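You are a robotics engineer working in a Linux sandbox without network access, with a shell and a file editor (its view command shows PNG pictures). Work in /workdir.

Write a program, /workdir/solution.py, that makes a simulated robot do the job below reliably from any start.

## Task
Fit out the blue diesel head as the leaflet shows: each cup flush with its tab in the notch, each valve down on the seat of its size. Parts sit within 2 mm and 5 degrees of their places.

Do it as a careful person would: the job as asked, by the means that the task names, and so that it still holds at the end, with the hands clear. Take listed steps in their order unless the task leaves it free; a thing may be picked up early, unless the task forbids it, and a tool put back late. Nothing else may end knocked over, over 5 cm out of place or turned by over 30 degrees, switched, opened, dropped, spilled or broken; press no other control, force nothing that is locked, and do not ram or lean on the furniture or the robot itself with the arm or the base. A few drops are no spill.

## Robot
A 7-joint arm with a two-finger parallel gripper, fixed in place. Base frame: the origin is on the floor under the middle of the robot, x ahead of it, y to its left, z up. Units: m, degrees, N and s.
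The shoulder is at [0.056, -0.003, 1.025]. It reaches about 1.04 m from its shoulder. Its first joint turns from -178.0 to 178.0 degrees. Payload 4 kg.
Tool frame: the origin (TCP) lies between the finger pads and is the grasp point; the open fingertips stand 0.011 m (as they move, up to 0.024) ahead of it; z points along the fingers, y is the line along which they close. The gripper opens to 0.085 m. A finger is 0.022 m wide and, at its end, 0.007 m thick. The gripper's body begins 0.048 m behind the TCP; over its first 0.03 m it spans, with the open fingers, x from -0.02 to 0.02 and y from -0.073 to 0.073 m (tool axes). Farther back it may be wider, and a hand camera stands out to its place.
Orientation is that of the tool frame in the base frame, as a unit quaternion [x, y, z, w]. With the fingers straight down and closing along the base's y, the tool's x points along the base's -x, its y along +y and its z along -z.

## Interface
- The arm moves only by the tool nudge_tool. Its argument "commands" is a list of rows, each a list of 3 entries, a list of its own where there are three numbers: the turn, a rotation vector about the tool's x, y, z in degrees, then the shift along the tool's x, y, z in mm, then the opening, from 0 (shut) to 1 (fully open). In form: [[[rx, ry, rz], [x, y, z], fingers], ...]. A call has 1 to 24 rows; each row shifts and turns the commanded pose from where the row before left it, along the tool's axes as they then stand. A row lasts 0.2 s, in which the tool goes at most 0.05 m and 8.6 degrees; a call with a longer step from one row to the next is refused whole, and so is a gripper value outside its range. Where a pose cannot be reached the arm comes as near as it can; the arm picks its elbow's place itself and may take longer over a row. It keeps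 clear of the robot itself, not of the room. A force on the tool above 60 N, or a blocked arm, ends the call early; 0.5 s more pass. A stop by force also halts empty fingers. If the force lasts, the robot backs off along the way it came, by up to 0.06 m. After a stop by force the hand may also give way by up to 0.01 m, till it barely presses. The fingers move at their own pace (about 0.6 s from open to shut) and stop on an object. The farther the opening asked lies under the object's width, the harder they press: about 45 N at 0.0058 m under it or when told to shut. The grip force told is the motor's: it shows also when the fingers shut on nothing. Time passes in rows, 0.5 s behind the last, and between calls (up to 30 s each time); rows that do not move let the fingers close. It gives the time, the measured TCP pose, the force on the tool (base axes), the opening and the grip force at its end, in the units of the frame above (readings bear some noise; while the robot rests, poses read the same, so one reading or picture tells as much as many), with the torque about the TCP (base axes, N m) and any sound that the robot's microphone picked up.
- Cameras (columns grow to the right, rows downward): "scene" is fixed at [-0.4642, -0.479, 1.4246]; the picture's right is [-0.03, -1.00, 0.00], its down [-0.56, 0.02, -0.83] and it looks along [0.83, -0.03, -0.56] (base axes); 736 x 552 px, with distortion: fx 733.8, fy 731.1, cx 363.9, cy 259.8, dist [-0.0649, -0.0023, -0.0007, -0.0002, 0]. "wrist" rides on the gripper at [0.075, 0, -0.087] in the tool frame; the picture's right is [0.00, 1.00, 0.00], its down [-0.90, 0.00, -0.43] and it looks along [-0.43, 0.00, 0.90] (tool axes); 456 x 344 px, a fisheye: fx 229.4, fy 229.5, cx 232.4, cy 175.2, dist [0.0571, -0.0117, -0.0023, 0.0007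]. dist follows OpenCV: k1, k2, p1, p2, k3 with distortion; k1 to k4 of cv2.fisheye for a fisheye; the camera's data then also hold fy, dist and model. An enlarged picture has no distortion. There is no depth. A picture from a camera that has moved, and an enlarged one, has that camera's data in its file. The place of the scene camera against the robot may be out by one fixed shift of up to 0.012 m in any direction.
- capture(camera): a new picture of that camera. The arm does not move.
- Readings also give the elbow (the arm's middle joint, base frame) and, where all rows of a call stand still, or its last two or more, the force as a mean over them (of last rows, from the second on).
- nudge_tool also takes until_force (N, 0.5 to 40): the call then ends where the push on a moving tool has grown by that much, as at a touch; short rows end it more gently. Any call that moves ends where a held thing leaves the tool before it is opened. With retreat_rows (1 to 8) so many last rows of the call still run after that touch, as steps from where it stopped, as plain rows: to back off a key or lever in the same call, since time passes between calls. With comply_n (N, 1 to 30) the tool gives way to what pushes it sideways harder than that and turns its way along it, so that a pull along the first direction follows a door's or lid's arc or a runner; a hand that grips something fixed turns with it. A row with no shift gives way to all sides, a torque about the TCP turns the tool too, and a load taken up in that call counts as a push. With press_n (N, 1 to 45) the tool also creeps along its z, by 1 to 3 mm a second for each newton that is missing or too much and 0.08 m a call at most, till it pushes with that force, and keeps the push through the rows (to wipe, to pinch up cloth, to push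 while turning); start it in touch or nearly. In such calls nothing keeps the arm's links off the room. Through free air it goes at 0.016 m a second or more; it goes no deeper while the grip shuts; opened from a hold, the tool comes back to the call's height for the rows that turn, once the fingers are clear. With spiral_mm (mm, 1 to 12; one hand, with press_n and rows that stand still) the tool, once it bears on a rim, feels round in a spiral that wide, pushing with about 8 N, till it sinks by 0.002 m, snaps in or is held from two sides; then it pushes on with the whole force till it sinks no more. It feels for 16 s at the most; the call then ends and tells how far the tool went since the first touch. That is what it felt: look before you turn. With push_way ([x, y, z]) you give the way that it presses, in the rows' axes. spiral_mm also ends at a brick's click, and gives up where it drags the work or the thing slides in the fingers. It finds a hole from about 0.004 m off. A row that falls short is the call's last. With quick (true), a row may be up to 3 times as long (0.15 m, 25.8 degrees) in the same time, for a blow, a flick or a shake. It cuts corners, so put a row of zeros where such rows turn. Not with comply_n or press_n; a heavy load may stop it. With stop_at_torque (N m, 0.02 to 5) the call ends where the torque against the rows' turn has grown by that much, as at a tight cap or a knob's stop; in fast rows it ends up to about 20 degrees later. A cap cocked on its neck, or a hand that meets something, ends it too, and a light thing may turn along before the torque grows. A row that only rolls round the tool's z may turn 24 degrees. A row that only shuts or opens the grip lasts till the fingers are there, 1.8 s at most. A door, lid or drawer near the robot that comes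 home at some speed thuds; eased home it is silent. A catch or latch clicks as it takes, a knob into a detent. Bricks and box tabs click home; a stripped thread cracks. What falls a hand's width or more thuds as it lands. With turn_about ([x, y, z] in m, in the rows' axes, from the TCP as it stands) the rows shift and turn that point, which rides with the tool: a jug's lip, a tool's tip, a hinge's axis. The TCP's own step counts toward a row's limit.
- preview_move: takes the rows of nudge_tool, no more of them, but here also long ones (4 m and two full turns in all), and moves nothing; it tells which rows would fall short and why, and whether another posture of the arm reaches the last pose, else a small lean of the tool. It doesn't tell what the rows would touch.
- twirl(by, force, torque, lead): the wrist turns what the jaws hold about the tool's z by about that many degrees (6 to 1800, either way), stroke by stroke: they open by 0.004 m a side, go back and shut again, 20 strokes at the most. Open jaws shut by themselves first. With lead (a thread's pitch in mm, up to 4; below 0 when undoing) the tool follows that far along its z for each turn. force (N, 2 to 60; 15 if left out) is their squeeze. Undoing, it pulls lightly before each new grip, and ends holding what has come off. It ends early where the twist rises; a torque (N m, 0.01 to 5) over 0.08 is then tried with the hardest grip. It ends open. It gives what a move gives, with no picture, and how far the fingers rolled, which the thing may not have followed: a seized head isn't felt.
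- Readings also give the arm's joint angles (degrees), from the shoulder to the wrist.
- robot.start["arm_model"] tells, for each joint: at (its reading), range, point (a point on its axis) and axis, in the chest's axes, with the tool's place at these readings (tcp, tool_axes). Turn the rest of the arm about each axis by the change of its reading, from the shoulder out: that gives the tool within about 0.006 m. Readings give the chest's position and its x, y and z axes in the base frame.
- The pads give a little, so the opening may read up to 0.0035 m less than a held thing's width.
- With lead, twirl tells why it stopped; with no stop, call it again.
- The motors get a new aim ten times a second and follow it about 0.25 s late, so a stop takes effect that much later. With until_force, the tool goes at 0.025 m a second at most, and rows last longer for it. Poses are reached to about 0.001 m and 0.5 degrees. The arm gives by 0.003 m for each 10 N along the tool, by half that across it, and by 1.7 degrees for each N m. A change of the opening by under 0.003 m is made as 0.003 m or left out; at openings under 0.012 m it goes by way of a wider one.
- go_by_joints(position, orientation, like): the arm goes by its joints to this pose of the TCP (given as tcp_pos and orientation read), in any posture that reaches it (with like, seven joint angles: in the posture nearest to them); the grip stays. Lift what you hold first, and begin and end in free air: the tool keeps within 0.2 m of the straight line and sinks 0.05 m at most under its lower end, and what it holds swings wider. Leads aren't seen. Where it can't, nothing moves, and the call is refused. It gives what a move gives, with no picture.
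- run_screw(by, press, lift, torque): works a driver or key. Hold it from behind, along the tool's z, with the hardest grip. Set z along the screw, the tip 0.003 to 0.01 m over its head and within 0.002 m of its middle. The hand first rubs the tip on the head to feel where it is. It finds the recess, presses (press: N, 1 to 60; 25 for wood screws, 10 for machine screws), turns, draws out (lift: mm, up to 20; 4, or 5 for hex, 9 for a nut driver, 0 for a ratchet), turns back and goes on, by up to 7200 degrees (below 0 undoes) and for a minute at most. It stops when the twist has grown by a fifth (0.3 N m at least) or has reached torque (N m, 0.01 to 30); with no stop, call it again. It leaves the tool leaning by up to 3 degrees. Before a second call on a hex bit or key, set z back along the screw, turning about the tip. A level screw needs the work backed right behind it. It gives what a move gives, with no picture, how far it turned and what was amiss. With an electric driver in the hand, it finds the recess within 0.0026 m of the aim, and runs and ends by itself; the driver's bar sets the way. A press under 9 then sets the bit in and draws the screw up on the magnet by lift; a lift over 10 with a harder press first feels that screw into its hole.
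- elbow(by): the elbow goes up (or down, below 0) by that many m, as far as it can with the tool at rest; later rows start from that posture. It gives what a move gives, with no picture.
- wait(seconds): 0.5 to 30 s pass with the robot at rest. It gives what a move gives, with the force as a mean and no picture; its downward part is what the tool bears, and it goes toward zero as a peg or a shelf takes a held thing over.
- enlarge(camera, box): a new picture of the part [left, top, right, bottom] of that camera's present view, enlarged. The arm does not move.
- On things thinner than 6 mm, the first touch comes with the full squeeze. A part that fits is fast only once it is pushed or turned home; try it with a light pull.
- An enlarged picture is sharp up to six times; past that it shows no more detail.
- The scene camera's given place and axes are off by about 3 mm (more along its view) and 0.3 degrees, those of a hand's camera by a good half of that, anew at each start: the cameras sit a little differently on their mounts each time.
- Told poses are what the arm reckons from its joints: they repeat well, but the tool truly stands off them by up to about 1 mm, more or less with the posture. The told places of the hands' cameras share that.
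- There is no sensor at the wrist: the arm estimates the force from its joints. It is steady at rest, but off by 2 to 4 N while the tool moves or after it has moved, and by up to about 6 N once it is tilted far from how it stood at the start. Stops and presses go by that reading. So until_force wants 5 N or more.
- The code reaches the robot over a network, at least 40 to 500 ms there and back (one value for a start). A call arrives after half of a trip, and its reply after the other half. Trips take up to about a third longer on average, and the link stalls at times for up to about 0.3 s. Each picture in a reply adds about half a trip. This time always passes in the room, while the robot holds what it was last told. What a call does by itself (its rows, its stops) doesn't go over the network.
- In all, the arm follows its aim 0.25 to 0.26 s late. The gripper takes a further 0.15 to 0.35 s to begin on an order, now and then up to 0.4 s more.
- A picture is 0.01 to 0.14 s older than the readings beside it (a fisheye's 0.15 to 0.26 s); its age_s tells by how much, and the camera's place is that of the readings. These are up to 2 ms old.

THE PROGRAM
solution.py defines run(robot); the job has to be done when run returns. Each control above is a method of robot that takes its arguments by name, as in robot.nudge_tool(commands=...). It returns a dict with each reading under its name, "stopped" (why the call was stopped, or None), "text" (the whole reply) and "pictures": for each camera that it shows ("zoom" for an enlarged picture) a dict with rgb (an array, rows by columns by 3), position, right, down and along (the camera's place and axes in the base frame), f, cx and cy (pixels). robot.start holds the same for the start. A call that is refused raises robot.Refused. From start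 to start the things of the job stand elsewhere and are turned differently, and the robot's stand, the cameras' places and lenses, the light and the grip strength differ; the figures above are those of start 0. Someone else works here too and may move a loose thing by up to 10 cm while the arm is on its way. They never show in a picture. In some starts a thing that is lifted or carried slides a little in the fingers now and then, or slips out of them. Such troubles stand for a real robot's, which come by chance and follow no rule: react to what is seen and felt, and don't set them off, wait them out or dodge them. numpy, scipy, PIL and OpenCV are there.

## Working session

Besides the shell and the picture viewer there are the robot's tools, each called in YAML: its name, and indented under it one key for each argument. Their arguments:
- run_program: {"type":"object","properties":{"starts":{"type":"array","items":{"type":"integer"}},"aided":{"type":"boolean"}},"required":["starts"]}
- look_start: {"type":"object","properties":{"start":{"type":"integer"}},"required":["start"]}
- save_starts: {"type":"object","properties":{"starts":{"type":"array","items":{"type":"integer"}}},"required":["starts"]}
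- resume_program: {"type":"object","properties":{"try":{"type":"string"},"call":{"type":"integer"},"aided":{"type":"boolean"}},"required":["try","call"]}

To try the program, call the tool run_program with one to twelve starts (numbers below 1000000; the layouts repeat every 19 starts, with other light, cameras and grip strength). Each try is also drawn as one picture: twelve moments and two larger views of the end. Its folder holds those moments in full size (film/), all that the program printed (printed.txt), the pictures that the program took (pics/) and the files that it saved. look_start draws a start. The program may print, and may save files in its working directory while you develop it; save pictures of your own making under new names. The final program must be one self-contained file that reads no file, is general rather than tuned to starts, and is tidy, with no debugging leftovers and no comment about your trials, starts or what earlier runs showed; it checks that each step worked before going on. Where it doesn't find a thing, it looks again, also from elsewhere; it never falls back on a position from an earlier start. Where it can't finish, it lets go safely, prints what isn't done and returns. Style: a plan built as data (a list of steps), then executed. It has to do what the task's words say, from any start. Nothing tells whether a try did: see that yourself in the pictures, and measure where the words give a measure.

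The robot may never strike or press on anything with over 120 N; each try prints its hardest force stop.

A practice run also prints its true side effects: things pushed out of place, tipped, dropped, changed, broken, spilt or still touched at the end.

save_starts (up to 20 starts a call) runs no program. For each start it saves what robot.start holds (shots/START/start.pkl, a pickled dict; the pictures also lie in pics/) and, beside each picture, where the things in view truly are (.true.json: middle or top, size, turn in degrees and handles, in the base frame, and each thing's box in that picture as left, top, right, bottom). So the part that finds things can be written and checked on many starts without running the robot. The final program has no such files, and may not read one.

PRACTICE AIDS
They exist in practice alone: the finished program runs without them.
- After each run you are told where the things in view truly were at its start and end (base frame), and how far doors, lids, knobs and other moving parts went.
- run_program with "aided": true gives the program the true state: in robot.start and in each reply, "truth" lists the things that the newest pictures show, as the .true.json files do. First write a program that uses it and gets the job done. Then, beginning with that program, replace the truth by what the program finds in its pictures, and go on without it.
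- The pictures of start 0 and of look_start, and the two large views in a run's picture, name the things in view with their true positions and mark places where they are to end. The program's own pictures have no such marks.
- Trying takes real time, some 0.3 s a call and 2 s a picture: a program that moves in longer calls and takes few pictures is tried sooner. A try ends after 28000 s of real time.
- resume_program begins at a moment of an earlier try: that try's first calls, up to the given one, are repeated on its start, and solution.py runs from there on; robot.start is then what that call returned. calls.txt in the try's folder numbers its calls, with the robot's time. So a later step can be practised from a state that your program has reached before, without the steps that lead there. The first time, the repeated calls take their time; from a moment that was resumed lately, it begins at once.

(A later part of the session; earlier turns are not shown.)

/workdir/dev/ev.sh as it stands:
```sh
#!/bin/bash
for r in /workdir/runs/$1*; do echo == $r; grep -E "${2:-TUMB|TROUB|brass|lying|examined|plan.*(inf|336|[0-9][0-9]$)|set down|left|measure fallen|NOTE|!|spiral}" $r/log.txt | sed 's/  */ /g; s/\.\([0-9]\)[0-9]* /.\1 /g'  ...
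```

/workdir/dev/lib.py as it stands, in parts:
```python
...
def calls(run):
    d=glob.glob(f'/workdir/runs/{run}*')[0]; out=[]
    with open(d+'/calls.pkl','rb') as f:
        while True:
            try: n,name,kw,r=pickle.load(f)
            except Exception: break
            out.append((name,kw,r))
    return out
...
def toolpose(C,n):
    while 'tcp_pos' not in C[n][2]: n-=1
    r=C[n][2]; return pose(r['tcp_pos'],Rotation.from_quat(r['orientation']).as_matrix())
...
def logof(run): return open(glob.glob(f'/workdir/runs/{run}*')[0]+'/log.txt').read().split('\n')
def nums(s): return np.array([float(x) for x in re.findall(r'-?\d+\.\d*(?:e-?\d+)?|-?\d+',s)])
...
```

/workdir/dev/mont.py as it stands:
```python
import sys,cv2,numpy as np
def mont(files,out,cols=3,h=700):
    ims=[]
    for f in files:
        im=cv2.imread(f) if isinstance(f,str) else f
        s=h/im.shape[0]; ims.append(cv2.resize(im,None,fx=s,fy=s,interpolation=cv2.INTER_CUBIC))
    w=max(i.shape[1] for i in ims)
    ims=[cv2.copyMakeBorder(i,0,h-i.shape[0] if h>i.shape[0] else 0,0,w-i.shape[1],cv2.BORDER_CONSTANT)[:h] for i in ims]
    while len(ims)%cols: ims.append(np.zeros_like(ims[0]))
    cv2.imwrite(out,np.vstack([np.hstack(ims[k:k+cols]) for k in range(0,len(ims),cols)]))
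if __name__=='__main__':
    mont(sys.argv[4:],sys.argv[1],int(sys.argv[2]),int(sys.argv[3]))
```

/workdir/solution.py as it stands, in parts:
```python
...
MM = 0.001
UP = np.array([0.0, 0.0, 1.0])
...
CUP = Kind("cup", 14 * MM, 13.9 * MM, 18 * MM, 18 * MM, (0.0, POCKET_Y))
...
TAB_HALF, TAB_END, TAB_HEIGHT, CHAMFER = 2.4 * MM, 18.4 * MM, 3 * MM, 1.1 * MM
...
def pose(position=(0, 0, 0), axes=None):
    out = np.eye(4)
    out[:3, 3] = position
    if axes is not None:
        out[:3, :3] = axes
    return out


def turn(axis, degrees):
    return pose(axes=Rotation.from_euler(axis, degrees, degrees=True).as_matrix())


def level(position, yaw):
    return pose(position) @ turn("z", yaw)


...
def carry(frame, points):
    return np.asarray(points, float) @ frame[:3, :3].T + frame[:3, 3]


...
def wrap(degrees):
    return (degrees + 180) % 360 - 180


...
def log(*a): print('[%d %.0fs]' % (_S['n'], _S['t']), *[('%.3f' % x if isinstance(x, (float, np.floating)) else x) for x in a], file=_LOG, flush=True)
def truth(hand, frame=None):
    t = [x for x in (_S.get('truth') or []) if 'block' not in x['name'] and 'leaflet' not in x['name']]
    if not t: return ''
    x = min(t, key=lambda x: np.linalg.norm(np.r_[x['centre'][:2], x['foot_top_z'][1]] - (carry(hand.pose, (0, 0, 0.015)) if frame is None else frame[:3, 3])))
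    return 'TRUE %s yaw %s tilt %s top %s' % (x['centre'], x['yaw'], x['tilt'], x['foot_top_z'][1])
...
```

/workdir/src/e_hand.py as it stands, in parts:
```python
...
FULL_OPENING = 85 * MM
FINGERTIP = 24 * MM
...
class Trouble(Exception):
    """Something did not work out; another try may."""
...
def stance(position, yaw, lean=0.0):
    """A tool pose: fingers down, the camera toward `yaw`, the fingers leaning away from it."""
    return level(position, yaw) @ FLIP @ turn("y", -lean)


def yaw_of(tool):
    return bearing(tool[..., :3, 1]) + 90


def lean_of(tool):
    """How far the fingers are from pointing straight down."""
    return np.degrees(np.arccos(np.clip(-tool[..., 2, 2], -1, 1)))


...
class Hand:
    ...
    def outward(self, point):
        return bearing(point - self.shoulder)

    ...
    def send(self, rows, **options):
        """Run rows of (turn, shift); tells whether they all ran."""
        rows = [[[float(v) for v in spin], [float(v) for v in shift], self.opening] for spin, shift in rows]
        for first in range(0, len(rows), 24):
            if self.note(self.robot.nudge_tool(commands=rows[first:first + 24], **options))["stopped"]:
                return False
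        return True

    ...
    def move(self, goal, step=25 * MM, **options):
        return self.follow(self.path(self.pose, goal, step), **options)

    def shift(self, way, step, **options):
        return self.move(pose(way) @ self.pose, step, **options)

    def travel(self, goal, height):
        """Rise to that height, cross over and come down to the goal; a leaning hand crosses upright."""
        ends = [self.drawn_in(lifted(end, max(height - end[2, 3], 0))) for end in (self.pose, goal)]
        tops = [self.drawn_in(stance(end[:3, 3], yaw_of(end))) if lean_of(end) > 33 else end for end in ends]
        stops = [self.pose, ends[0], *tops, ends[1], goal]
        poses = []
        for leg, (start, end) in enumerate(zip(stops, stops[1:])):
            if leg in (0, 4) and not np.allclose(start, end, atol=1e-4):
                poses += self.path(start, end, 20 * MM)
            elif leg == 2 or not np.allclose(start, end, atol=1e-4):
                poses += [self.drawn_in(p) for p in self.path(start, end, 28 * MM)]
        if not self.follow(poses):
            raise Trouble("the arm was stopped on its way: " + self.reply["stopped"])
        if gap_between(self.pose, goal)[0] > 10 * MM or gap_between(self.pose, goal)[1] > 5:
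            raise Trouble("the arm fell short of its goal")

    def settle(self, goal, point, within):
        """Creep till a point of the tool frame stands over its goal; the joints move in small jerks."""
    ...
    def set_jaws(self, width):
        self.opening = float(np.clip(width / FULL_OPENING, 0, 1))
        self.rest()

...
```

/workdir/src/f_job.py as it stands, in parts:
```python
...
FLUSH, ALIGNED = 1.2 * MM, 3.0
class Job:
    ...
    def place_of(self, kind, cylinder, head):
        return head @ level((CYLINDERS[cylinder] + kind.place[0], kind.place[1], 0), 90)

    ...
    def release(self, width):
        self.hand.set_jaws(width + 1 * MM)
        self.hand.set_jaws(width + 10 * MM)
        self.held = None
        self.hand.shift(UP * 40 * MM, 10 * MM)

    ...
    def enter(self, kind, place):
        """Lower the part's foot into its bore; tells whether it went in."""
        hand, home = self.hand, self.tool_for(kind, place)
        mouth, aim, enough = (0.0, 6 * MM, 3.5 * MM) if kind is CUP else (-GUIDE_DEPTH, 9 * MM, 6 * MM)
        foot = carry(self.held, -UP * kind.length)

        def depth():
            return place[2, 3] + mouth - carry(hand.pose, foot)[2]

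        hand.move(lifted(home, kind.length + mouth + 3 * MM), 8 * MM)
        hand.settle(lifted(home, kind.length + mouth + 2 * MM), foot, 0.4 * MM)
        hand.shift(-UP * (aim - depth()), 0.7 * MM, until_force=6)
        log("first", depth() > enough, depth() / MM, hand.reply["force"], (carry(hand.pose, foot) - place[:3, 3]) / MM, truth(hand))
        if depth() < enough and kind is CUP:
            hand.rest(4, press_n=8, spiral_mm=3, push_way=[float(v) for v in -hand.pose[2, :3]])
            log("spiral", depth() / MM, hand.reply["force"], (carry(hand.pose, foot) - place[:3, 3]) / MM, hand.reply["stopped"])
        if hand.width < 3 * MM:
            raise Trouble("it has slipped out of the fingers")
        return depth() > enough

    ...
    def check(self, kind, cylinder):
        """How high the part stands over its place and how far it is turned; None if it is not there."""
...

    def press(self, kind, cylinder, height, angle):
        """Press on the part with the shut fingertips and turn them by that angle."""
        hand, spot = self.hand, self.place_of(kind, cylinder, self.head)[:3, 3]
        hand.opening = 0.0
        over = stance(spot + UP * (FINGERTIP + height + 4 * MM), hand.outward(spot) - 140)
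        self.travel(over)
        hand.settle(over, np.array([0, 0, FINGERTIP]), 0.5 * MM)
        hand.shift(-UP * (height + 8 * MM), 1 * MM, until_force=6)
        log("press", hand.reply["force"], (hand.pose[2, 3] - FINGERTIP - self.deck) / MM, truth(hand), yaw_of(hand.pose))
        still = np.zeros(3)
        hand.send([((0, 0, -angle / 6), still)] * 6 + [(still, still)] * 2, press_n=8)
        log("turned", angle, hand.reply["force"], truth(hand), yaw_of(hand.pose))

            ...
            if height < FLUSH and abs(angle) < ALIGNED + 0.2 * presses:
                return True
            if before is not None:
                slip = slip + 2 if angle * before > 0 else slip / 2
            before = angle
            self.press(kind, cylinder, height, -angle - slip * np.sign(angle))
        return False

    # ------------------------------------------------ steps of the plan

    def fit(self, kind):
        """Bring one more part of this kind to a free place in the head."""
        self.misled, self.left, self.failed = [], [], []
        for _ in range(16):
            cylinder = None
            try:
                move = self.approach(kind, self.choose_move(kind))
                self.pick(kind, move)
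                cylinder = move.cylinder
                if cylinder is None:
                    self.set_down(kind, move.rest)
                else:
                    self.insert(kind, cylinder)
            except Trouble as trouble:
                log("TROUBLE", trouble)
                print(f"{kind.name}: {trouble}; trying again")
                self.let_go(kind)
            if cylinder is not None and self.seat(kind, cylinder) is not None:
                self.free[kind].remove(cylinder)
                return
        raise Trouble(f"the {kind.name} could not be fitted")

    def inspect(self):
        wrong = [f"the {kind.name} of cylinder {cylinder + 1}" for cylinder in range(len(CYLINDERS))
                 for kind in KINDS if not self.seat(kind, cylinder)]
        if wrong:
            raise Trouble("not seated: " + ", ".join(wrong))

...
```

```bash
cd /workdir/dev && cat > t57.py <<'E'
from lib import *
for d in sorted(glob.glob('/workdir/runs/02[12]*')):
    run=d.split('/')[-1]; L=logof(run); C=None
    for i,l in enumerate(L):
        if '] spiral' in l:
            C=C or calls(run); n=int(l[1:].split()[0])
            a,b=toolpose(C,n-1),toolpose(C,n)
            rv=np.degrees(Rotation.from_matrix(b[:3,:3]@a[:3,:3].T).as_rotvec())
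            ck=[x for x in L[i:] if 'check cup' in x][0]
            ih=[x for x in L[:i] if '] in hand' in x][-1]
            print(run[-7:],'lean %.0f'%lean_of(a),'turn',rv.round(1),'t %.0f'%(C[n][2]['time_s']-C[n-1][2]['time_s']),'first',nums(L[i-1].split('False')[1])[[0,4,5]].round(1),'after',nums(l.split('spiral')[1])[[0,4,5]].round(1),'check',nums(ck.split('cup')[1])[[0,3,4]].round(1),'torque',C[n][2]['wrist_torque'])
E
python3 t57.py; sed -n '/^\[3[3-9] \|^\[4[0-9] /p' ../runs/021_start27/log.txt | cut -c1-160
```

```text
start27 lean 0 turn [-0.4 -0.4  5.4] t 18 first [1.7 0.1 1.1] after [ 7.9 -0.2  1.2] check [1.  3.2 7.7] torque [0.13, -0.28, -0.11]
start27 lean 24 turn [-1.5 -0.2 -0.4] t 6 first [ 2.5 -0.1  1. ] after [ 6.7 -0.6  1.6] check [ 0.  -0.2  1.4] torque [-0.05, -0.58, 0.22]
start33 lean 8 turn [0.8 0.5 0.8] t 11 first [ 1.3 -0.9  0.9] after [ 6.5 -1.   1.3] check [ 2.  -0.8  0.7] torque [0.0, -0.01, -0.11]
start37 lean 32 turn [-1.5 -0.7 -3.1] t 18 first [3.  0.3 1.4] after [ 7.  -0.1  1.5] check [ 1.  -0.2 -3.7] torque [-0.06, -0.4, -0.13]
start39 lean 24 turn [-0.8 -0.4 -0.7] t 10 first [ 2.1 -0.3  0.4] after [ 6.2 -0.9  0.5] check [ 2.  -0.2  3. ] torque [0.1, 0.15, 0.04]
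start40 lean 32 turn [-1.1 -0.9  0.1] t 9 first [ 1.9 -0.2  0.1] after [ 7.9 -0.6  0.4] check [0.  0.  2.4] torque [0.03, 0.05, 0.17]
start40 lean 29 turn [-1.9 -0.5 -0.7] t 6 first [ 1.2 -0.8  0.4] after [ 6.2 -1.2  0.6] check [ 1.  -0.  -1.6] torque [0.12, 0.28, 0.08]
start40 lean 24 turn [-0.3 -0.2 -0. ] t 3 first [ 0.6 -0.4  0.5] after [ 6.9 -1.4  0.9] check [ 2.   0.1 -0.7] torque [-0.23, -0.06, 0.21]
start42 lean 0 turn [-0.5  0.4  0.4] t 12 first [ 1.2 -0.4 -0.3] after [ 7.7 -0.2 -0.7] check [1.  0.1 4.4] torque [-0.11, -0.04, 0.11]
start42 lean 25 turn [-0.2 -0.3 -0. ] t 5 first [ 0.3 -0.4  0.6] after [ 6.2 -2.4  1.8] check [2.  0.2 2.3] torque [0.26, 0.03, 0.14]
start44 lean 0 turn [ 0.1 -0.2  0.4] t 18 first [2.3 0.3 0.2] after [9.3 0.  0.3] check [ 2.   0.2 -2.7] torque [-0.16, -0.03, 0.0]
start45 lean 24 turn [-1.1 -0.6  0. ] t 11 first [ 2.4 -0.3  1. ] after [ 6.7 -0.4  1.5] check [0.  0.  0.6] torque [-0.01, -0.17, 0.01]
start45 lean 8 turn [-0.4 -0.3  0.2] t 3 first [-0.6 -0.5  0.5] after [ 7.2  1.8 -1.5] check [ 2.  -0.1 -2.2] torque [-0.14, -0.12, -0.06]
start50 lean 9 turn [-0.7  0.4 -0.6] t 5 first [-0.3  0.2 -0.4] after [ 6.8 -2.4 -1.1] check [ 2.  -1.8  1.3] torque [0.06, 0.1, 0.1]
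start69 lean 8 turn [-0.4  0.  -0. ] t 7 first [ 0.2 -0.1 -0.1] after [ 7.1 -0.   2.5] check [ 2.   0.3 -2.3] torque [0.11, -0.06, -0.06]
[35 72s] top in hand [ 0.    0.05  0.24  0.    0.   -0.3 ] 0.943
[35 72s] free in hand [ 0.42 -0.    0.75  0.06  0.02 -0.14] 0.944
[35 72s] in hand [ 0.82 -0.01 13.68] [ 304.95 -605.83  886.19] yaw 134.80 tilt 0.08 
[36 72s] head here [ 0.16 -0.09 -0.  ] [ 322.84 -621.3   854.7 ] yaw 45.04 tilt 0.06 1.000
[42 81s] first False 1.694 [-1.7, 0.0, -1.0] [ 0.1   1.08 -1.69] 
[43 99s] spiral 7.902 [-1.6, 1.0, 7.6] [-0.24  1.16 -7.9 ] None
[43 99s] down -0.232 10.120 [-1.6, 1.0, 7.6] 
[48 106s] head here [ 0.45 -0.01  0.11] [ 323.13 -621.22  854.81] yaw 45.06 tilt 0.06 0.938
[49 106s] check cup 1 [-0.08  0.04  3.2 ] 7.690 0.908 0.995 
```

```bash
cd /workdir && python3 - <<'E'
p='/workdir/src/f_job.py'; s=open(p).read()
s=s.replace('''            log("spiral", depth() / MM, hand.reply["force"], (carry(hand.pose, foot) - place[:3, 3]) / MM, hand.reply["stopped"])
''','''            log("spiral", depth() / MM, hand.reply["force"], (carry(hand.pose, foot) - place[:3, 3]) / MM, hand.reply["stopped"])
            hand.spin(foot, wrap(yaw_of(home) - yaw_of(hand.pose)))
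''')
a=s.index('    def press(self'); b=s.index('    # ------------------------------------------------ steps of the plan')
s=s[:a]+'''    def touch(self, kind, cylinder, height, width, angle):
        """Bring the fingertips, that far apart, down on a place till they touch; leaves room to turn by that angle."""
        hand, spot = self.hand, self.place_of(kind, cylinder, self.head)[:3, 3]
        hand.opening = width / FULL_OPENING
        over = stance(spot + UP * (FINGERTIP + height + 4 * MM), hand.outward(spot) - 143 - angle / 2)
        self.travel(over)
        hand.settle(over, UP * FINGERTIP, 0.5 * MM)
        hand.shift(-UP * (height + 8 * MM), 1 * MM, until_force=6)

    def press(self, kind, cylinder, height, angle):
        """Press on the part with the shut fingertips and turn them by that angle."""
        hand, still = self.hand, np.zeros(3)
        self.touch(kind, cylinder, height, 0.0, angle)
        log("press", hand.reply["force"], (hand.pose[2, 3] - FINGERTIP - self.deck) / MM, truth(hand), yaw_of(hand.pose))
        hand.send([((0, 0, -angle / 6), still)] * 6 + [(still, still)] * 2, press_n=8)
        log("turned", angle, hand.reply["force"], truth(hand), yaw_of(hand.pose))

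    def turn_by_rim(self, cylinder, height, angle):
        """Take a cup whose tab lies on the deck by its rim, and turn it by that angle."""
        hand = self.hand
        self.touch(CUP, cylinder, height, 2 * CUP.radius + 8 * MM, angle)
        log("rim", hand.reply["force"], (hand.pose[2, 3] - FINGERTIP - self.deck) / MM, truth(hand), yaw_of(hand.pose))
        hand.shift(UP * 1 * MM, 1 * MM)
        hand.set_jaws(0)
        log("rim held", hand.width, hand.reply["force"], (hand.pose[2, 3] - FINGERTIP - self.deck) / MM, truth(hand), yaw_of(hand.pose))
        hand.spin(UP * FINGERTIP, angle)
        log("rim turned", angle, hand.width, hand.reply["force"], truth(hand), yaw_of(hand.pose))
        self.release(2 * CUP.radius)

    def seat(self, kind, cylinder):
        """Check a place, and press and turn its part till it sits right; tells whether a part is there."""
        slip, before = 3.5, None
        for tries in range(12):
            found = self.check(kind, cylinder)
            if found is None:
                return False
            height, angle = found
            if height < FLUSH and abs(angle) < min(ALIGNED + 0.2 * tries, 4.5):
                return True
            if kind is CUP and height > TAB_HEIGHT - 0.6 * MM and abs(angle) > ALIGNED and tries % 3 < 2:
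                self.turn_by_rim(cylinder, height, -angle)
                continue
            if before is not None:
                slip = slip + 2 if angle * before > 0 else slip / 2
            before = angle
            self.press(kind, cylinder, height, -angle - slip * np.sign(angle))
        raise Trouble(f"the {kind.name} of cylinder {cylinder + 1} does not sit right")

'''+s[b:]
s=s.replace("if cylinder is not None and self.seat(kind, cylinder) is not None:","if cylinder is not None and self.seat(kind, cylinder):")
s=s.replace('''raise Trouble("not seated: " + ", ".join(wrong))''','''raise Trouble("missing: " + ", ".join(wrong))''')
open(p,'w').write(s)
p='/workdir/src/e_hand.py'; s=open(p).read()
s=s.replace('''    def travel(self, goal, height):''','''    def spin(self, point, angle):
        """Turn about the upright through a point of the tool frame."""
        pivot = carry(self.pose, point)
        return self.move(level(pivot, angle) @ pose(-pivot) @ self.pose, 1 * MM)

    def travel(self, goal, height):''')
open(p,'w').write(s)
E
cat > dev/exp_twist.py <<'E'

_tool_for = Job.tool_for
def tool_for(self, kind, place):
    return _tool_for(self, kind, place @ turn("z", {3: 8, 2: -14, 1: 24}[len(self.free[CUP])] * (1 if self.robot.start["pictures"]["scene"]["f"] * 10 % 2 < 1 else -1)))
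Job.tool_for = tool_for
PLAN = PLAN[:6]
E
cat src/[a-z]_*.py dev/exp_twist.py > solution.py
```

```text
(no output)
```

run_program:
  starts: [27,28,30]
  aided: true

```text
start 27: the program ran to its end; ended at 329 s after 175 calls; force stops 0; side effects: none; picture: runs/023_start27/film.png
truly, at the start (base frame, m): large intake valve middle [0.345, -0.441, 0.795], turned -128.0 degrees; small exhaust valve middle [0.379, -0.398, 0.795], turned -128.0 degrees; precombustion cup middle [0.236, -0.555, 0.749], turned -111.0 degrees; large intake valve middle [0.337, -0.364, 0.795], turned -128.0 degrees; small exhaust valve middle [0.311, -0.484, 0.795], turned -128.0 degrees; precombustion cup middle [0.15, -0.613, 0.749], turned -170.0 degrees; large intake valve middle [0.269, -0.45, 0.795], turned -128.0 degrees; small exhaust valve middle [0.303, -0.407, 0.795], turned -128.0 degrees; precombustion cup middle [0.068, -0.705, 0.749], turned -96.0 degrees
truly, at the end (base frame, m): large intake valve middle [0.345, -0.441, 0.795], turned -128.0 degrees; small exhaust valve middle [0.379, -0.398, 0.795], turned -128.0 degrees; precombustion cup middle [0.248, -0.659, 0.846], turned -134.0 degrees; large intake valve middle [0.337, -0.364, 0.795], turned -128.0 degrees; small exhaust valve middle [0.311, -0.484, 0.795], turned -128.0 degrees; precombustion cup middle [0.361, -0.545, 0.846], turned -135.0 degrees; large intake valve middle [0.269, -0.45, 0.795], turned -128.0 degrees; small exhaust valve middle [0.303, -0.407, 0.795], turned -128.0 degrees; precombustion cup middle [0.305, -0.601, 0.846], turned -137.0 degrees; leaflet middle [0.447, -0.763, 0.873], turned -136.0 degrees; valve block middle [0.324, -0.424, 0.76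], turned -128.0 degrees; new gear middle [0.066, -0.903, 0.778], turned -135.0 degrees
cup: it is not where it was seen; trying again
All cups and valves are fitted.

start 28: the program ran to its end; ended at 287 s after 169 calls; force stops 0; side effects: none; picture: runs/023_start28/film.png
truly, at the start (base frame, m): large intake valve middle [0.318, -0.448, 0.795], turned -134.0 degrees; small exhaust valve middle [0.356, -0.409, 0.795], turned -134.0 degrees; precombustion cup middle [0.184, -0.517, 0.749], turned -77.0 degrees; large intake valve middle [0.318, -0.371, 0.795], turned -134.0 degrees; small exhaust valve middle [0.28, -0.488, 0.795], turned -134.0 degrees; precombustion cup middle [0.224, -0.557, 0.749], turned -136.0 degrees; large intake valve middle [0.241, -0.45, 0.795], turned -134.0 degrees; small exhaust valve middle [0.279, -0.411, 0.795], turned -134.0 degrees; precombustion cup middle [0.106, -0.696, 0.749], turned -93.0 degrees; valve block middle [0.299, -0.429, 0.76], turned -134.0 degrees
truly, at the end (base frame, m): large intake valve middle [0.318, -0.448, 0.795], turned -134.0 degrees; small exhaust valve middle [0.356, -0.409, 0.795], turned -134.0 degrees; precombustion cup middle [0.362, -0.545, 0.846], turned -136.0 degrees; large intake valve middle [0.318, -0.371, 0.795], turned -134.0 degrees; small exhaust valve middle [0.28, -0.488, 0.795], turned -134.0 degrees; precombustion cup middle [0.248, -0.658, 0.846], turned -136.0 degrees; large intake valve middle [0.241, -0.45, 0.795], turned -134.0 degrees; small exhaust valve middle [0.279, -0.411, 0.795], turned -134.0 degrees; precombustion cup middle [0.305, -0.602, 0.846], turned -134.0 degrees; leaflet middle [0.477, -0.73, 0.873], turned -138.0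 degrees; valve block middle [0.299, -0.429, 0.76], turned -134.0 degrees; new gear middle [0.066, -0.903, 0.778], turned -135.0 degrees; gear block middle [0.043, -0.926, 0.755], turned -135.0 degrees; screw block middle [-0.014, -0.87, 0.747], turned -135.0 degrees; new gear middle [0.019, -0.95, 0.778], turned -135.0 degrees; stubby screwdriver middle [-0.074, -0.81, 0.756], turned -127.0 degrees
All cups and valves are fitted.

start 30: the program ran to its end; ended at 275 s after 168 calls; force stops 0; side effects: none; picture: runs/023_start30/film.png
truly, at the start (base frame, m): large intake valve middle [0.324, -0.453, 0.795], turned -144.0 degrees; small exhaust valve middle [0.368, -0.421, 0.795], turned -144.0 degrees; precombustion cup middle [0.218, -0.576, 0.749], turned -99.0 degrees; large intake valve middle [0.336, -0.377, 0.795], turned -144.0 degrees; small exhaust valve middle [0.28, -0.486, 0.795], turned -144.0 degrees; precombustion cup middle [0.143, -0.56, 0.749], turned -134.0 degrees; large intake valve middle [0.248, -0.442, 0.795], turned -144.0 degrees; small exhaust valve middle [0.292, -0.41, 0.795], turned -144.0 degrees; precombustion cup middle [0.109, -0.692, 0.749], turned -98.0 degrees; valve block middle [0.308, -0.432, 0.76], turned -144.0 degrees
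truly, at the end (base frame, m): large intake valve middle [0.324, -0.453, 0.795], turned -144.0 degrees; small exhaust valve middle [0.368, -0.421, 0.795], turned -144.0 degrees; precombustion cup middle [0.248, -0.658, 0.846], turned -135.0 degrees; large intake valve middle [0.336, -0.377, 0.795], turned -144.0 degrees; small exhaust valve middle [0.28, -0.486, 0.795], turned -144.0 degrees; precombustion cup middle [0.305, -0.602, 0.846], turned -136.0 degrees; large intake valve middle [0.248, -0.442, 0.795], turned -144.0 degrees; small exhaust valve middle [0.292, -0.41, 0.795], turned -144.0 degrees; precombustion cup middle [0.361, -0.545, 0.846], turned -136.0 degrees; leaflet middle [0.467, -0.743, 0.873], turned -135.0 degrees; valve block middle [0.308, -0.432, 0.76], turned -144.0 degrees; new gear middle [0.066, -0.903, 0.778], turned -135.0 degrees; gear block middle [0.043, -0.926, 0.755], turned -135.0 degrees; screw block middle [-0.014, -0.87, 0.747], turned -135.0 degrees; new gear middle [0.019, -0.95, 0.778], turned -135.0 degrees; stubby screwdriver middle [-0.074, -0.81, 0.756], turned -127.0 degrees
cup: it is not where it was seen; trying again
All cups and valves are fitted.
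```

```bash
cd /workdir && dev/ev.sh 023 "check cup|rim|turned|spiral|TROU|NOTE" 150
```

```text
== /workdir/runs/023_start27
[33 65s] TROUBLE it is not where it was seen
[61 118s] check cup 2 [-0.0 0.0 3.31] 7.0 0.9 0.9 TRUE [0.361, -0.545, 0.849] yaw -127.0 tilt 4 top 0.859
[64 126s] rim [-2.6, -1.2, 4.2] -1.1 TRUE [0.361, -0.545, 0.849] yaw -127.0 tilt 4 top 0.8 159.606
[66 130s] rim held 0.0 [-1.3, -0.8, 3.6] 0.1 TRUE [0.361, -0.545, 0.849] yaw -128.0 tilt 4 top 0.8 159.718
[67 131s] rim turned -7.0 0.0 [-2.4, 0.2, 4.1] TRUE [0.361, -0.545, 0.849] yaw -135.0 tilt 3 top 0.8 152.456
[73 138s] check cup 2 [ 0.0 0.1 -0.05] -0.7 0.9 1.0 TRUE [0.361, -0.545, 0.846] yaw -135.0 tilt 0 top 0.855
[93 191s] spiral 7.5 [1.2, -1.8, 4.3] [-0.0 1.2 -7.58] None
[100 198s] check cup 0 [-0.0 0.2 3.25] -11.1 0.9 0.9 TRUE [0.249, -0.658, 0.849] yaw -146.0 tilt 3 top 0.859
[106 209s] rim [-0.4, 1.1, 4.5] -0.9 TRUE [0.249, -0.658, 0.849] yaw -146.0 tilt 3 top 0.8 137.440
[108 212s] rim held 0.0 [-0.2, -0.5, 7.5] 3.1 TRUE [0.249, -0.658, 0.849] yaw -146.0 tilt 3 top 0.8 137.440
[109 213s] rim turned 11.1 0.0 [0.6, 0.0, 7.1] TRUE [0.249, -0.658, 0.849] yaw -146.0 tilt 3 top 0.8 148.566
[115 220s] check cup 0 [-0.0 -0.0 3.32] -10.7 0.9 0.9 TRUE [0.249, -0.658, 0.849] yaw -146.0 tilt 3 top 0.859
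[119 229s] rim [-1.8, -0.5, 4.5] -1.0 TRUE [0.249, -0.658, 0.849] yaw -146.0 tilt 3 top 0.8 137.547
[121 231s] rim held 0.0 [-0.9, 0.2, 3.8] -0.3 TRUE [0.249, -0.658, 0.849] yaw -146.0 tilt 3 top 0.8 137.547
[122 233s] NOTE nudge_tool ['stopped in row 3: the held thing left the tool; the commanded pose is now the measured one']
[122 233s] rim turned 10.7 0.0 [-0.6, 0.6, 2.4] TRUE [0.248, -0.658, 0.846] yaw -139.0 tilt 0 top 0.8 148.314
[128 239s] check cup 0 [-0.0 0.2 0.12] -4.5 0.9 1.0 TRUE [0.248, -0.658, 0.846] yaw -139.0 tilt 0 top 0.855
[132 248s] turned 8.0 [-2.3, 0.9, 7.5] TRUE [0.248, -0.659, 0.846] yaw -134.0 tilt 0 top 0.8 146.392
[135 250s] check cup 0 [-0.1 0.2 0.32] 1.3 0.9 1.0 TRUE [0.248, -0.659, 0.846] yaw -134.0 tilt 0 top 0.855
[162 306s] check cup 1 [-0.0 -0.0 3.22] 22.9 0.9 0.9 TRUE [0.304, -0.602, 0.849] yaw -112.0 tilt 4 top 0.859
[165 314s] rim [-1.9, 0.0, 4.8] -0.6 TRUE [0.304, -0.602, 0.849] yaw -112.0 tilt 4 top 0.8 160.661
[167 318s] rim held 0.0 [-0.7, 1.2, 5.3] -0.3 TRUE [0.304, -0.602, 0.849] yaw -113.0 tilt 4 top 0.8 160.661
[168 319s] rim turned -22.9 0.0 [-1.6, 0.9, 4.1] TRUE [0.305, -0.602, 0.849] yaw -135.0 tilt 3 top 0.8 137.801
[174 326s] check cup 1 [ 0.1 0.0 -0.16] -2.0 0.9 1.0 TRUE [0.305, -0.601, 0.846] yaw -137.0 tilt 0 top 0.855
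== /workdir/runs/023_start28
[46 88s] check cup 1 [-0.0 0.0 0.14] -3.7 0.9 1.0 TRUE [0.305, -0.602, 0.846] yaw -139.0 tilt 0 top 0.855
[52 99s] turned 7.2 [-0.7, 2.5, 8.1] TRUE [0.305, -0.602, 0.846] yaw -134.0 tilt 0 top 0.8 152.817
[55 101s] check cup 1 [-0.0 0.1 0.27] 1.1 0.9 1.0 TRUE [0.305, -0.602, 0.846] yaw -134.0 tilt 0 top 0.855
[80 148s] check cup 2 [-0.1 0.0 3.18] 13.3 0.9 0.9 TRUE [0.361, -0.546, 0.849] yaw -121.0 tilt 3 top 0.859
[85 158s] rim [-0.1, -1.0, -0.9] -0.9 TRUE [0.361, -0.546, 0.849] yaw -121.0 tilt 3 top 0.8 162.752
[87 161s] rim held 0.0 [-1.1, -0.4, 3.4] 3.1 TRUE [0.361, -0.545, 0.849] yaw -123.0 tilt 3 top 0.8 162.751
[88 162s] rim turned -13.3 0.0 [0.0, -0.7, 4.6] TRUE [0.361, -0.545, 0.849] yaw -125.0 tilt 3 top 0.8 149.258
[94 170s] check cup 2 [-0.1 0.0 3.44] 9.3 0.9 0.9 TRUE [0.361, -0.545, 0.849] yaw -125.0 tilt 3 top 0.859
[100 180s] rim [-0.6, -0.7, 0.7] -0.7 TRUE [0.361, -0.545, 0.849] yaw -125.0 tilt 3 top 0.8 160.416
[102 183s] rim held 0.0 [-0.5, 0.2, 4.2] 2.9 TRUE [0.361, -0.545, 0.849] yaw -126.0 tilt 3 top 0.8 160.416
[103 184s] rim turned -9.3 0.0 [-1.1, -0.8, 3.2] TRUE [0.361, -0.545, 0.849] yaw -128.0 tilt 4 top 0.8 150.927
[109 191s] check cup 2 [-0.0 -0.0 3.16] 6.5 0.9 0.9 TRUE [0.361, -0.545, 0.849] yaw -128.0 tilt 4 top 0.859
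[114 202s] turned -10.0 [-0.8, -1.4, 7.5] TRUE [0.361, -0.545, 0.849] yaw -128.0 tilt 4 top 0.8 151.148
[117 204s] check cup 2 [-0.1 0.0 2.93] 7.6 0.8 0.9 TRUE [0.361, -0.545, 0.849] yaw -128.0 tilt 4 top 0.859
[120 211s] rim [-0.8, 1.2, 0.8] -1.0 TRUE [0.361, -0.545, 0.849] yaw -128.0 tilt 4 top 0.8 159.851
[122 214s] rim held 0.0 [-0.9, -1.8, 1.4] 0.7 TRUE [0.361, -0.545, 0.849] yaw -128.0 tilt 3 top 0.8 159.851
[123 215s] rim turned -7.6 0.0 [0.4, -1.6, 0.5] TRUE [0.361, -0.545, 0.848] yaw -135.0 tilt 3 top 0.8 152.233
[129 222s] check cup 2 [ 0.0 -0. 0.17] -0.7 0.9 1.0 TRUE [0.362, -0.545, 0.846] yaw -136.0 tilt 0 top 0.855
[157 267s] check cup 0 [-0.0 0.2 2.48] -22.6 0.9 0.9 TRUE [0.249, -0.658, 0.849] yaw -157.0 tilt 4 top 0.859
[159 273s] rim [-0.7, -0.4, 0.7] -0.8 TRUE [0.249, -0.658, 0.849] yaw -157.0 tilt 4 top 0.8 131.842
[161 276s] rim held 0.0 [-0.7, 0.2, -0.5] 0.5 TRUE [0.249, -0.658, 0.849] yaw -157.0 tilt 4 top 0.8 131.994
[162 278s] rim turned 22.6 0.0 [-1.5, -0.9, -0.8] TRUE [0.248, -0.658, 0.848] yaw -135.0 tilt 3 top 0.8 154.458
[168 284s] check cup 0 [ 0.1 -0.1 0.04] -1.4 0.9 1.0 TRUE [0.248, -0.658, 0.846] yaw -136.0 tilt 0 top 0.855
== /workdir/runs/023_start30
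[44 78s] check cup 1 [-0.0 0.0 3.09] -7.0 0.9 0.9 TRUE [0.305, -0.602, 0.849] yaw -142.0 tilt 4 top 0.859
[49 88s] rim [-0.4, 1.6, 5.0] -0.9 TRUE [0.305, -0.602, 0.849] yaw -142.0 tilt 4 top 0.8 145.811
[51 91s] rim held 0.0 [0.7, -1.4, 2.2] -0.1 TRUE [0.305, -0.601, 0.849] yaw -142.0 tilt 4 top 0.8 145.558
[52 92s] rim turned 7.0 0.0 [-0.7, -2.0, 2.7] TRUE [0.305, -0.602, 0.849] yaw -135.0 tilt 3 top 0.8 152.817
[58 98s] check cup 1 [ 0.1 -0.0 0.2 ] -1.9 0.9 1.0 TRUE [0.305, -0.602, 0.846] yaw -136.0 tilt 0 top 0.855
[85 143s] check cup 2 [-0.0 0.0 3.64] 9.2 0.8 0.9 TRUE [0.361, -0.545, 0.849] yaw -125.0 tilt 3 top 0.859
[91 153s] rim [-0.3, 0.3, 2.4] -1.0 TRUE [0.361, -0.545, 0.849] yaw -125.0 tilt 3 top 0.8 160.548
[93 156s] rim held 0.0 [1.9, 0.1, 3.8] 3.0 TRUE [0.361, -0.545, 0.849] yaw -125.0 tilt 4 top 0.8 160.548
[94 157s] rim turned -9.2 0.0 [0.0, 0.3, 5.6] TRUE [0.361, -0.545, 0.849] yaw -126.0 tilt 4 top 0.8 151.177
[100 163s] check cup 2 [ 0.0 -0.1 3.45] 7.7 0.8 0.9 TRUE [0.361, -0.545, 0.849] yaw -127.0 tilt 4 top 0.859
[102 169s] rim [1.2, 1.5, 0.4] -0.7 TRUE [0.361, -0.545, 0.849] yaw -127.0 tilt 4 top 0.8 160.077
[104 172s] rim held 0.0 [0.9, -1.9, -1.0] 0.8 TRUE [0.361, -0.545, 0.849] yaw -128.0 tilt 3 top 0.8 159.964
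[105 173s] rim turned -7.7 0.0 [1.5, -0.2, 1.3] TRUE [0.362, -0.545, 0.848] yaw -135.0 tilt 3 top 0.8 152.233
[111 179s] check cup 2 [ 0.0 -0.0 0.04] -1.5 0.9 1.0 TRUE [0.361, -0.545, 0.846] yaw -136.0 tilt 0 top 0.855
[128 206s] TROUBLE it is not where it was seen
[156 256s] check cup 0 [0. 0.0 3.17] -22.5 0.9 0.9 TRUE [0.249, -0.658, 0.849] yaw -157.0 tilt 4 top 0.859
[158 262s] rim [2.1, -2.0, 1.4] -0.9 TRUE [0.249, -0.658, 0.849] yaw -157.0 tilt 4 top 0.8 131.737
[160 265s] rim held 0.0 [-0.1, -3.1, 1.6] 0.6 TRUE [0.249, -0.658, 0.849] yaw -157.0 tilt 3 top 0.8 131.737
[161 267s] rim turned 22.5 0.0 [-0.4, -1.0, 1.5] TRUE [0.248, -0.658, 0.848] yaw -135.0 tilt 3 top 0.8 154.234
[167 273s] check cup 0 [-0.1 -0.1 0.32] 0.5 0.9 1.0 TRUE [0.248, -0.658, 0.846] yaw -135.0 tilt 0 top 0.855
```

```bash
cd /workdir && python3 - <<'E'
p='/workdir/src/f_job.py'; s=open(p).read()
s=s.replace('''        hand.shift(UP * 1 * MM, 1 * MM)
        hand.set_jaws(0)
''','''        hand.set_jaws(0)
''')
open(p,'w').write(s)
E
cat src/[a-z]_*.py dev/exp_twist.py > solution.py
```

```text
(no output)
```

run_program:
  starts: [28,30]
  aided: true

```text
start 28: the program ran to its end; ended at 232 s after 132 calls; force stops 0; side effects: none; picture: runs/024_start28/film.png
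truly, at the start (base frame, m): large intake valve middle [0.318, -0.448, 0.795], turned -134.0 degrees; small exhaust valve middle [0.356, -0.409, 0.795], turned -134.0 degrees; precombustion cup middle [0.184, -0.517, 0.749], turned -77.0 degrees; large intake valve middle [0.318, -0.371, 0.795], turned -134.0 degrees; small exhaust valve middle [0.28, -0.488, 0.795], turned -134.0 degrees; precombustion cup middle [0.224, -0.557, 0.749], turned -136.0 degrees; large intake valve middle [0.241, -0.45, 0.795], turned -134.0 degrees; small exhaust valve middle [0.279, -0.411, 0.795], turned -134.0 degrees; precombustion cup middle [0.106, -0.696, 0.749], turned -93.0 degrees; valve block middle [0.299, -0.429, 0.76], turned -134.0 degrees
truly, at the end (base frame, m): large intake valve middle [0.318, -0.448, 0.795], turned -134.0 degrees; small exhaust valve middle [0.356, -0.409, 0.795], turned -134.0 degrees; precombustion cup middle [0.361, -0.545, 0.846], turned -134.0 degrees; large intake valve middle [0.318, -0.371, 0.795], turned -134.0 degrees; small exhaust valve middle [0.28, -0.488, 0.795], turned -134.0 degrees; precombustion cup middle [0.248, -0.658, 0.846], turned -135.0 degrees; large intake valve middle [0.241, -0.45, 0.795], turned -134.0 degrees; small exhaust valve middle [0.279, -0.411, 0.795], turned -134.0 degrees; precombustion cup middle [0.305, -0.602, 0.846], turned -137.0 degrees; leaflet middle [0.477, -0.73, 0.873], turned -138.0 degrees; valve block middle [0.299, -0.429, 0.76], turned -134.0 degrees; new gear middle [0.066, -0.903, 0.778], turned -135.0 degrees; gear block middle [0.043, -0.926, 0.755], turned -135.0 degrees; screw block middle [-0.014, -0.87, 0.747], turned -135.0 degrees; new gear middle [0.019, -0.95, 0.778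], turned -135.0 degrees; stubby screwdriver middle [-0.074, -0.81, 0.756], turned -127.0 degrees
All cups and valves are fitted.

start 30: the program ran to its end; ended at 287 s after 183 calls; force stops 0; side effects: none; picture: runs/024_start30/film.png
truly, at the start (base frame, m): large intake valve middle [0.324, -0.453, 0.795], turned -144.0 degrees; small exhaust valve middle [0.368, -0.421, 0.795], turned -144.0 degrees; precombustion cup middle [0.218, -0.576, 0.749], turned -99.0 degrees; large intake valve middle [0.336, -0.377, 0.795], turned -144.0 degrees; small exhaust valve middle [0.28, -0.486, 0.795], turned -144.0 degrees; precombustion cup middle [0.143, -0.56, 0.749], turned -134.0 degrees; large intake valve middle [0.248, -0.442, 0.795], turned -144.0 degrees; small exhaust valve middle [0.292, -0.41, 0.795], turned -144.0 degrees; precombustion cup middle [0.109, -0.692, 0.749], turned -98.0 degrees; valve block middle [0.308, -0.432, 0.76], turned -144.0 degrees
truly, at the end (base frame, m): large intake valve middle [0.324, -0.453, 0.795], turned -144.0 degrees; small exhaust valve middle [0.368, -0.421, 0.795], turned -144.0 degrees; precombustion cup middle [0.248, -0.658, 0.846], turned -136.0 degrees; large intake valve middle [0.336, -0.377, 0.795], turned -144.0 degrees; small exhaust valve middle [0.28, -0.486, 0.795], turned -144.0 degrees; precombustion cup middle [0.305, -0.602, 0.846], turned -136.0 degrees; large intake valve middle [0.248, -0.442, 0.795], turned -144.0 degrees; small exhaust valve middle [0.292, -0.41, 0.795], turned -144.0 degrees; precombustion cup middle [0.362, -0.545, 0.846], turned -136.0 degrees; leaflet middle [0.467, -0.743, 0.873], turned -135.0 degrees; valve block middle [0.308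, -0.432, 0.76], turned -144.0 degrees; new gear middle [0.066, -0.903, 0.778], turned -135.0 degrees; gear block middle [0.043, -0.926, 0.755], turned -135.0 degrees; screw block middle [-0.014, -0.87, 0.747], turned -135.0 degrees; new gear middle [0.019, -0.95, 0.778], turned -135.0 degrees; stubby screwdriver middle [-0.074, -0.81, 0.756], turned -127.0 degrees
All cups and valves are fitted.
```

```bash
cd /workdir && dev/ev.sh 024 "check cup|rim turned|rim held|turned|spiral|TROU|NOTE" 130
```

```text
== /workdir/runs/024_start28
[45 86s] check cup 1 [-0.2 -0.1 0.21] -4.6 0.9 1.0 TRUE [0.305, -0.602, 0.846] yaw -139.0 tilt 0 top 0.855
[48 96s] turned 8.1 [-1.1, 2.1, 7.5] TRUE [0.305, -0.602, 0.846] yaw -137.0 tilt 0 top 0.8 153.178
[51 98s] check cup 1 [-0.1 0.1 0.21] -2.9 0.9 1.0 TRUE [0.305, -0.602, 0.846] yaw -137.0 tilt 0 top 0.855
[79 147s] check cup 2 [-0.0 -0.1 3.31] 12.7 0.9 0.9 TRUE [0.361, -0.546, 0.849] yaw -122.0 tilt 3 top 0.859
[82 155s] rim held 0.0 [0.0, -1.2, 5.3] -0.2 TRUE [0.361, -0.545, 0.849] yaw -122.0 tilt 3 top 0.8 162.394
[83 157s] rim turned -12.7 0.0 [-1.6, 0.0, 5.5] TRUE [0.361, -0.545, 0.849] yaw -134.0 tilt 3 top 0.8 149.620
[89 164s] check cup 2 [0.1 0.0 0.21] 2.2 0.9 1.0 TRUE [0.361, -0.545, 0.846] yaw -134.0 tilt 0 top 0.855
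[118 210s] check cup 0 [-0.0 0.2 3.47] -22.6 0.9 0.9 TRUE [0.249, -0.658, 0.849] yaw -157.0 tilt 4 top 0.859
[124 221s] rim held 0.0 [0.4, -2.9, 1.7] 0.1 TRUE [0.249, -0.658, 0.849] yaw -157.0 tilt 4 top 0.8 131.737
[125 223s] rim turned 22.6 0.0 [-0.6, -2.1, 1.8] TRUE [0.248, -0.658, 0.849] yaw -135.0 tilt 3 top 0.8 154.346
[131 230s] check cup 0 [-0.0 -0.0 0.23] -0.4 0.9 1.0 TRUE [0.248, -0.658, 0.846] yaw -135.0 tilt 0 top 0.855
== /workdir/runs/024_start30
[45 79s] check cup 1 [-0.0 0.0 3.34] -7.4 0.9 0.9 TRUE [0.305, -0.602, 0.849] yaw -142.0 tilt 4 top 0.859
[52 91s] rim held 0.0 [0.4, -2.7, 2.9] 0.2 TRUE [0.305, -0.601, 0.849] yaw -142.0 tilt 3 top 0.8 145.449
[53 92s] rim turned 7.4 0.0 [0.8, -2.2, 1.8] TRUE [0.305, -0.602, 0.849] yaw -135.0 tilt 3 top 0.8 152.928
[59 98s] check cup 1 [ 0.0 -0.0 0.32] -1.3 0.9 1.0 TRUE [0.305, -0.602, 0.846] yaw -136.0 tilt 0 top 0.855
[88 146s] check cup 2 [ 0.0 -0.2 3.41] 9.9 0.9 0.9 TRUE [0.361, -0.545, 0.849] yaw -125.0 tilt 3 top 0.859
[95 157s] NOTE nudge_tool ['stopped in row 1: the held thing left the tool; the commanded pose is now the measured one']
[95 157s] rim held 0.0 [3.4, -0.1, 2.2] 3.2 TRUE [0.361, -0.545, 0.849] yaw -125.0 tilt 3 top 0.8 161.113
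[96 158s] rim turned -9.9 0.0 [0.0, 0.9, -2.9] TRUE [0.361, -0.545, 0.849] yaw -125.0 tilt 3 top 0.8 151.177
[102 164s] check cup 2 [-0.0 -0.0 3.39] 9.2 0.9 0.9 TRUE [0.361, -0.545, 0.849] yaw -125.0 tilt 3 top 0.859
[109 176s] rim held 0.0 [1.5, -2.0, 6.6] 3.1 TRUE [0.361, -0.545, 0.849] yaw -126.0 tilt 4 top 0.8 160.886
[110 177s] rim turned -9.2 0.0 [2.7, -3.5, 4.5] TRUE [0.361, -0.545, 0.849] yaw -126.0 tilt 4 top 0.8 151.649
[116 183s] check cup 2 [-0.0 -0.0 3.37] 8.3 0.8 0.9 TRUE [0.361, -0.545, 0.849] yaw -127.0 tilt 4 top 0.859
[120 192s] turned -11.8 [0.7, -1.2, 8.9] TRUE [0.361, -0.545, 0.849] yaw -127.0 tilt 4 top 0.8 149.982
[123 194s] check cup 2 [-0.1 0.0 3.12] 7.8 0.8 0.9 TRUE [0.361, -0.545, 0.849] yaw -127.0 tilt 4 top 0.859
[128 204s] rim held 0.0 [-0.6, 1.4, 4.7] -0.1 TRUE [0.361, -0.545, 0.849] yaw -127.0 tilt 4 top 0.8 160.190
[129 205s] rim turned -7.8 0.0 [1.4, 1.0, 4.3] TRUE [0.361, -0.545, 0.849] yaw -135.0 tilt 3 top 0.8 152.344
[135 212s] check cup 2 [-0.0 -0.1 0.09] -1.7 0.9 1.0 TRUE [0.362, -0.545, 0.846] yaw -136.0 tilt 0 top 0.855
[163 256s] check cup 0 [0.0 0.0 1.97] -23.2 0.9 0.9 TRUE [0.249, -0.658, 0.849] yaw -158.0 tilt 4 top 0.859
[167 264s] turned 26.7 [2.7, 3.0, 6.8] TRUE [0.249, -0.658, 0.849] yaw -157.0 tilt 4 top 0.8 156.571
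[170 267s] check cup 0 [-0.0 0.2 3.12] -22.5 0.9 0.9 TRUE [0.249, -0.658, 0.849] yaw -157.0 tilt 4 top 0.859
[175 276s] rim held 0.0 [1.4, -2.9, 5.7] 0.1 TRUE [0.249, -0.658, 0.849] yaw -157.0 tilt 4 top 0.8 132.098
[176 278s] rim turned 22.5 0.0 [-0.9, -1.6, 5.0] TRUE [0.248, -0.658, 0.849] yaw -135.0 tilt 3 top 0.8 154.457
[182 285s] check cup 0 [0.0 0.1 0.27] -0.7 0.9 1.0 TRUE [0.248, -0.658, 0.846] yaw -136.0 tilt 0 top 0.855
```

```bash
cd /workdir/dev && python3 - <<'E'
from lib import *
C=calls('024_start30')
for n in list(range(92,98))+list(range(106,111))+list(range(125,130))+[50,51,52,53]:
    nm,kw,r=C[n]
    print(n,len(kw.get('commands',[])),np.round(kw['commands'][0][2]*85,1),r['time_s'],np.round(np.array(r['tcp_pos'])*1000,1),r['width'],r['finger_force'],r['force'],(r['stopped'] or '')[:60])
print(C[109][2]['text'])
E
```

```text
92 2 36.0 151.7 [ 363.4 -546.2  887.2] 0.0348 0.0 [0.0, -0.1, -0.1] 
93 2 36.0 152.8 [ 363.5 -545.   886.1] 0.0348 0.0 [0.6, 1.1, -1.9] 
94 13 36.0 155.4 [ 363.5 -545.4  878.5] 0.0348 0.1 [0.3, -0.3, 2.3] stopped in row 10: the force on the tool changed by as much 
95 1 0.0 157.2 [ 364.  -545.5  882.3] 0.0 24.7 [3.4, -0.1, 2.2] stopped in row 1: the held thing left the tool; the commande
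96 3 0.0 158.4 [ 363.7 -546.   882.6] 0.0 24.8 [0.0, 0.9, -2.9] 
97 1 29.0 159.7 [ 363.7 -546.   882.5] 0.0288 0.1 [0.4, 0.7, -2.6] 
106 2 36.0 170.1 [ 363.3 -546.2  886.9] 0.0379 0.1 [3.3, -0.8, -1.0] 
107 2 36.0 171.2 [ 363.6 -546.   885.8] 0.0379 0.1 [2.6, -1.7, -0.9] 
108 13 36.0 174.6 [ 364.2 -545.   878.3] 0.0352 0.3 [-0.7, -0.5, 1.4] stopped in row 13: the force on the tool changed by as much 
109 1 0.0 175.8 [ 364.1 -546.9  882.2] 0.0 24.4 [1.5, -2.0, 6.6] 
110 3 0.0 177.0 [ 363.7 -547.3  882.3] 0.0 20.8 [2.7, -3.5, 4.5] 
125 2 36.0 197.5 [ 363.1 -545.9  886.7] 0.036 0.0 [2.0, -0.3, 0.4] 
126 2 36.0 198.5 [ 364.4 -545.7  885.3] 0.036 0.0 [1.1, 0.0, 0.4] 
127 13 36.0 201.8 [ 363.9 -545.9  877.9] 0.036 0.3 [1.6, 0.2, 5.4] 
128 1 0.0 203.6 [ 364.1 -546.7  879. ] 0.0281 27.9 [-0.6, 1.4, 4.7] 
129 3 0.0 204.9 [ 363.9 -546.6  879. ] 0.0281 27.7 [1.4, 1.0, 4.3] 
50 2 36.0 86.3 [ 307.8 -601.8  886.6] 0.0379 0.0 [0.4, -1.6, -1.4] 
51 13 36.0 89.6 [ 306.9 -602.   878.2] 0.0348 0.1 [1.1, -0.4, 1.8] stopped in row 13: the force on the tool changed by as much 
52 1 0.0 90.9 [ 306.5 -602.6  879.3] 0.0281 30.6 [0.4, -2.7, 2.9] 
53 3 0.0 92.1 [ 306.5 -602.7  878.9] 0.0281 30.6 [0.8, -2.2, 1.8] 
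time_s: 175.8
tcp_pos: [0.3641, -0.5469, 0.8822]
orientation: [0.166, 0.986, -0.003, 0.001]
force: [1.5, -2.0, 6.6]
mean force: [0.31, -0.87, 3.81]
wrist_torque: [0.11, 0.42, -0.23]
width: 0.0
finger_force: 24.4
joint angles: [-53.1, 51.2, 18.5, 58.2, -14.9, 72.3, -129.6]
elbow: [0.253, -0.2672, 1.2869]
joints allow a turn about the tool's z of: [60.0, -340.0]
chest position: [0.0, -0.0, 1.0248]
chest axes: [[1.0, 0.0, 0.0001], [0.0, 1.0, -0.0001], [-0.0001, 0.0001, 1.0]]
```

```bash
cd /workdir && python3 - <<'E'
p='/workdir/src/f_job.py'; s=open(p).read()
s=s.replace('''        hand.set_jaws(0)
        log("rim held"''','''        hand.set_jaws(2 * CUP.radius - 2 * MM)
        log("rim held"''')
s=s.replace("height > TAB_HEIGHT - 0.6 * MM and abs(angle) > ALIGNED and tries % 3 < 2","height > FLUSH and abs(angle) > 5.5 and tries % 3 < 2")
open(p,'w').write(s)
E
cat src/[a-z]_*.py dev/exp_twist.py > solution.py
```

```text
(no output)
```

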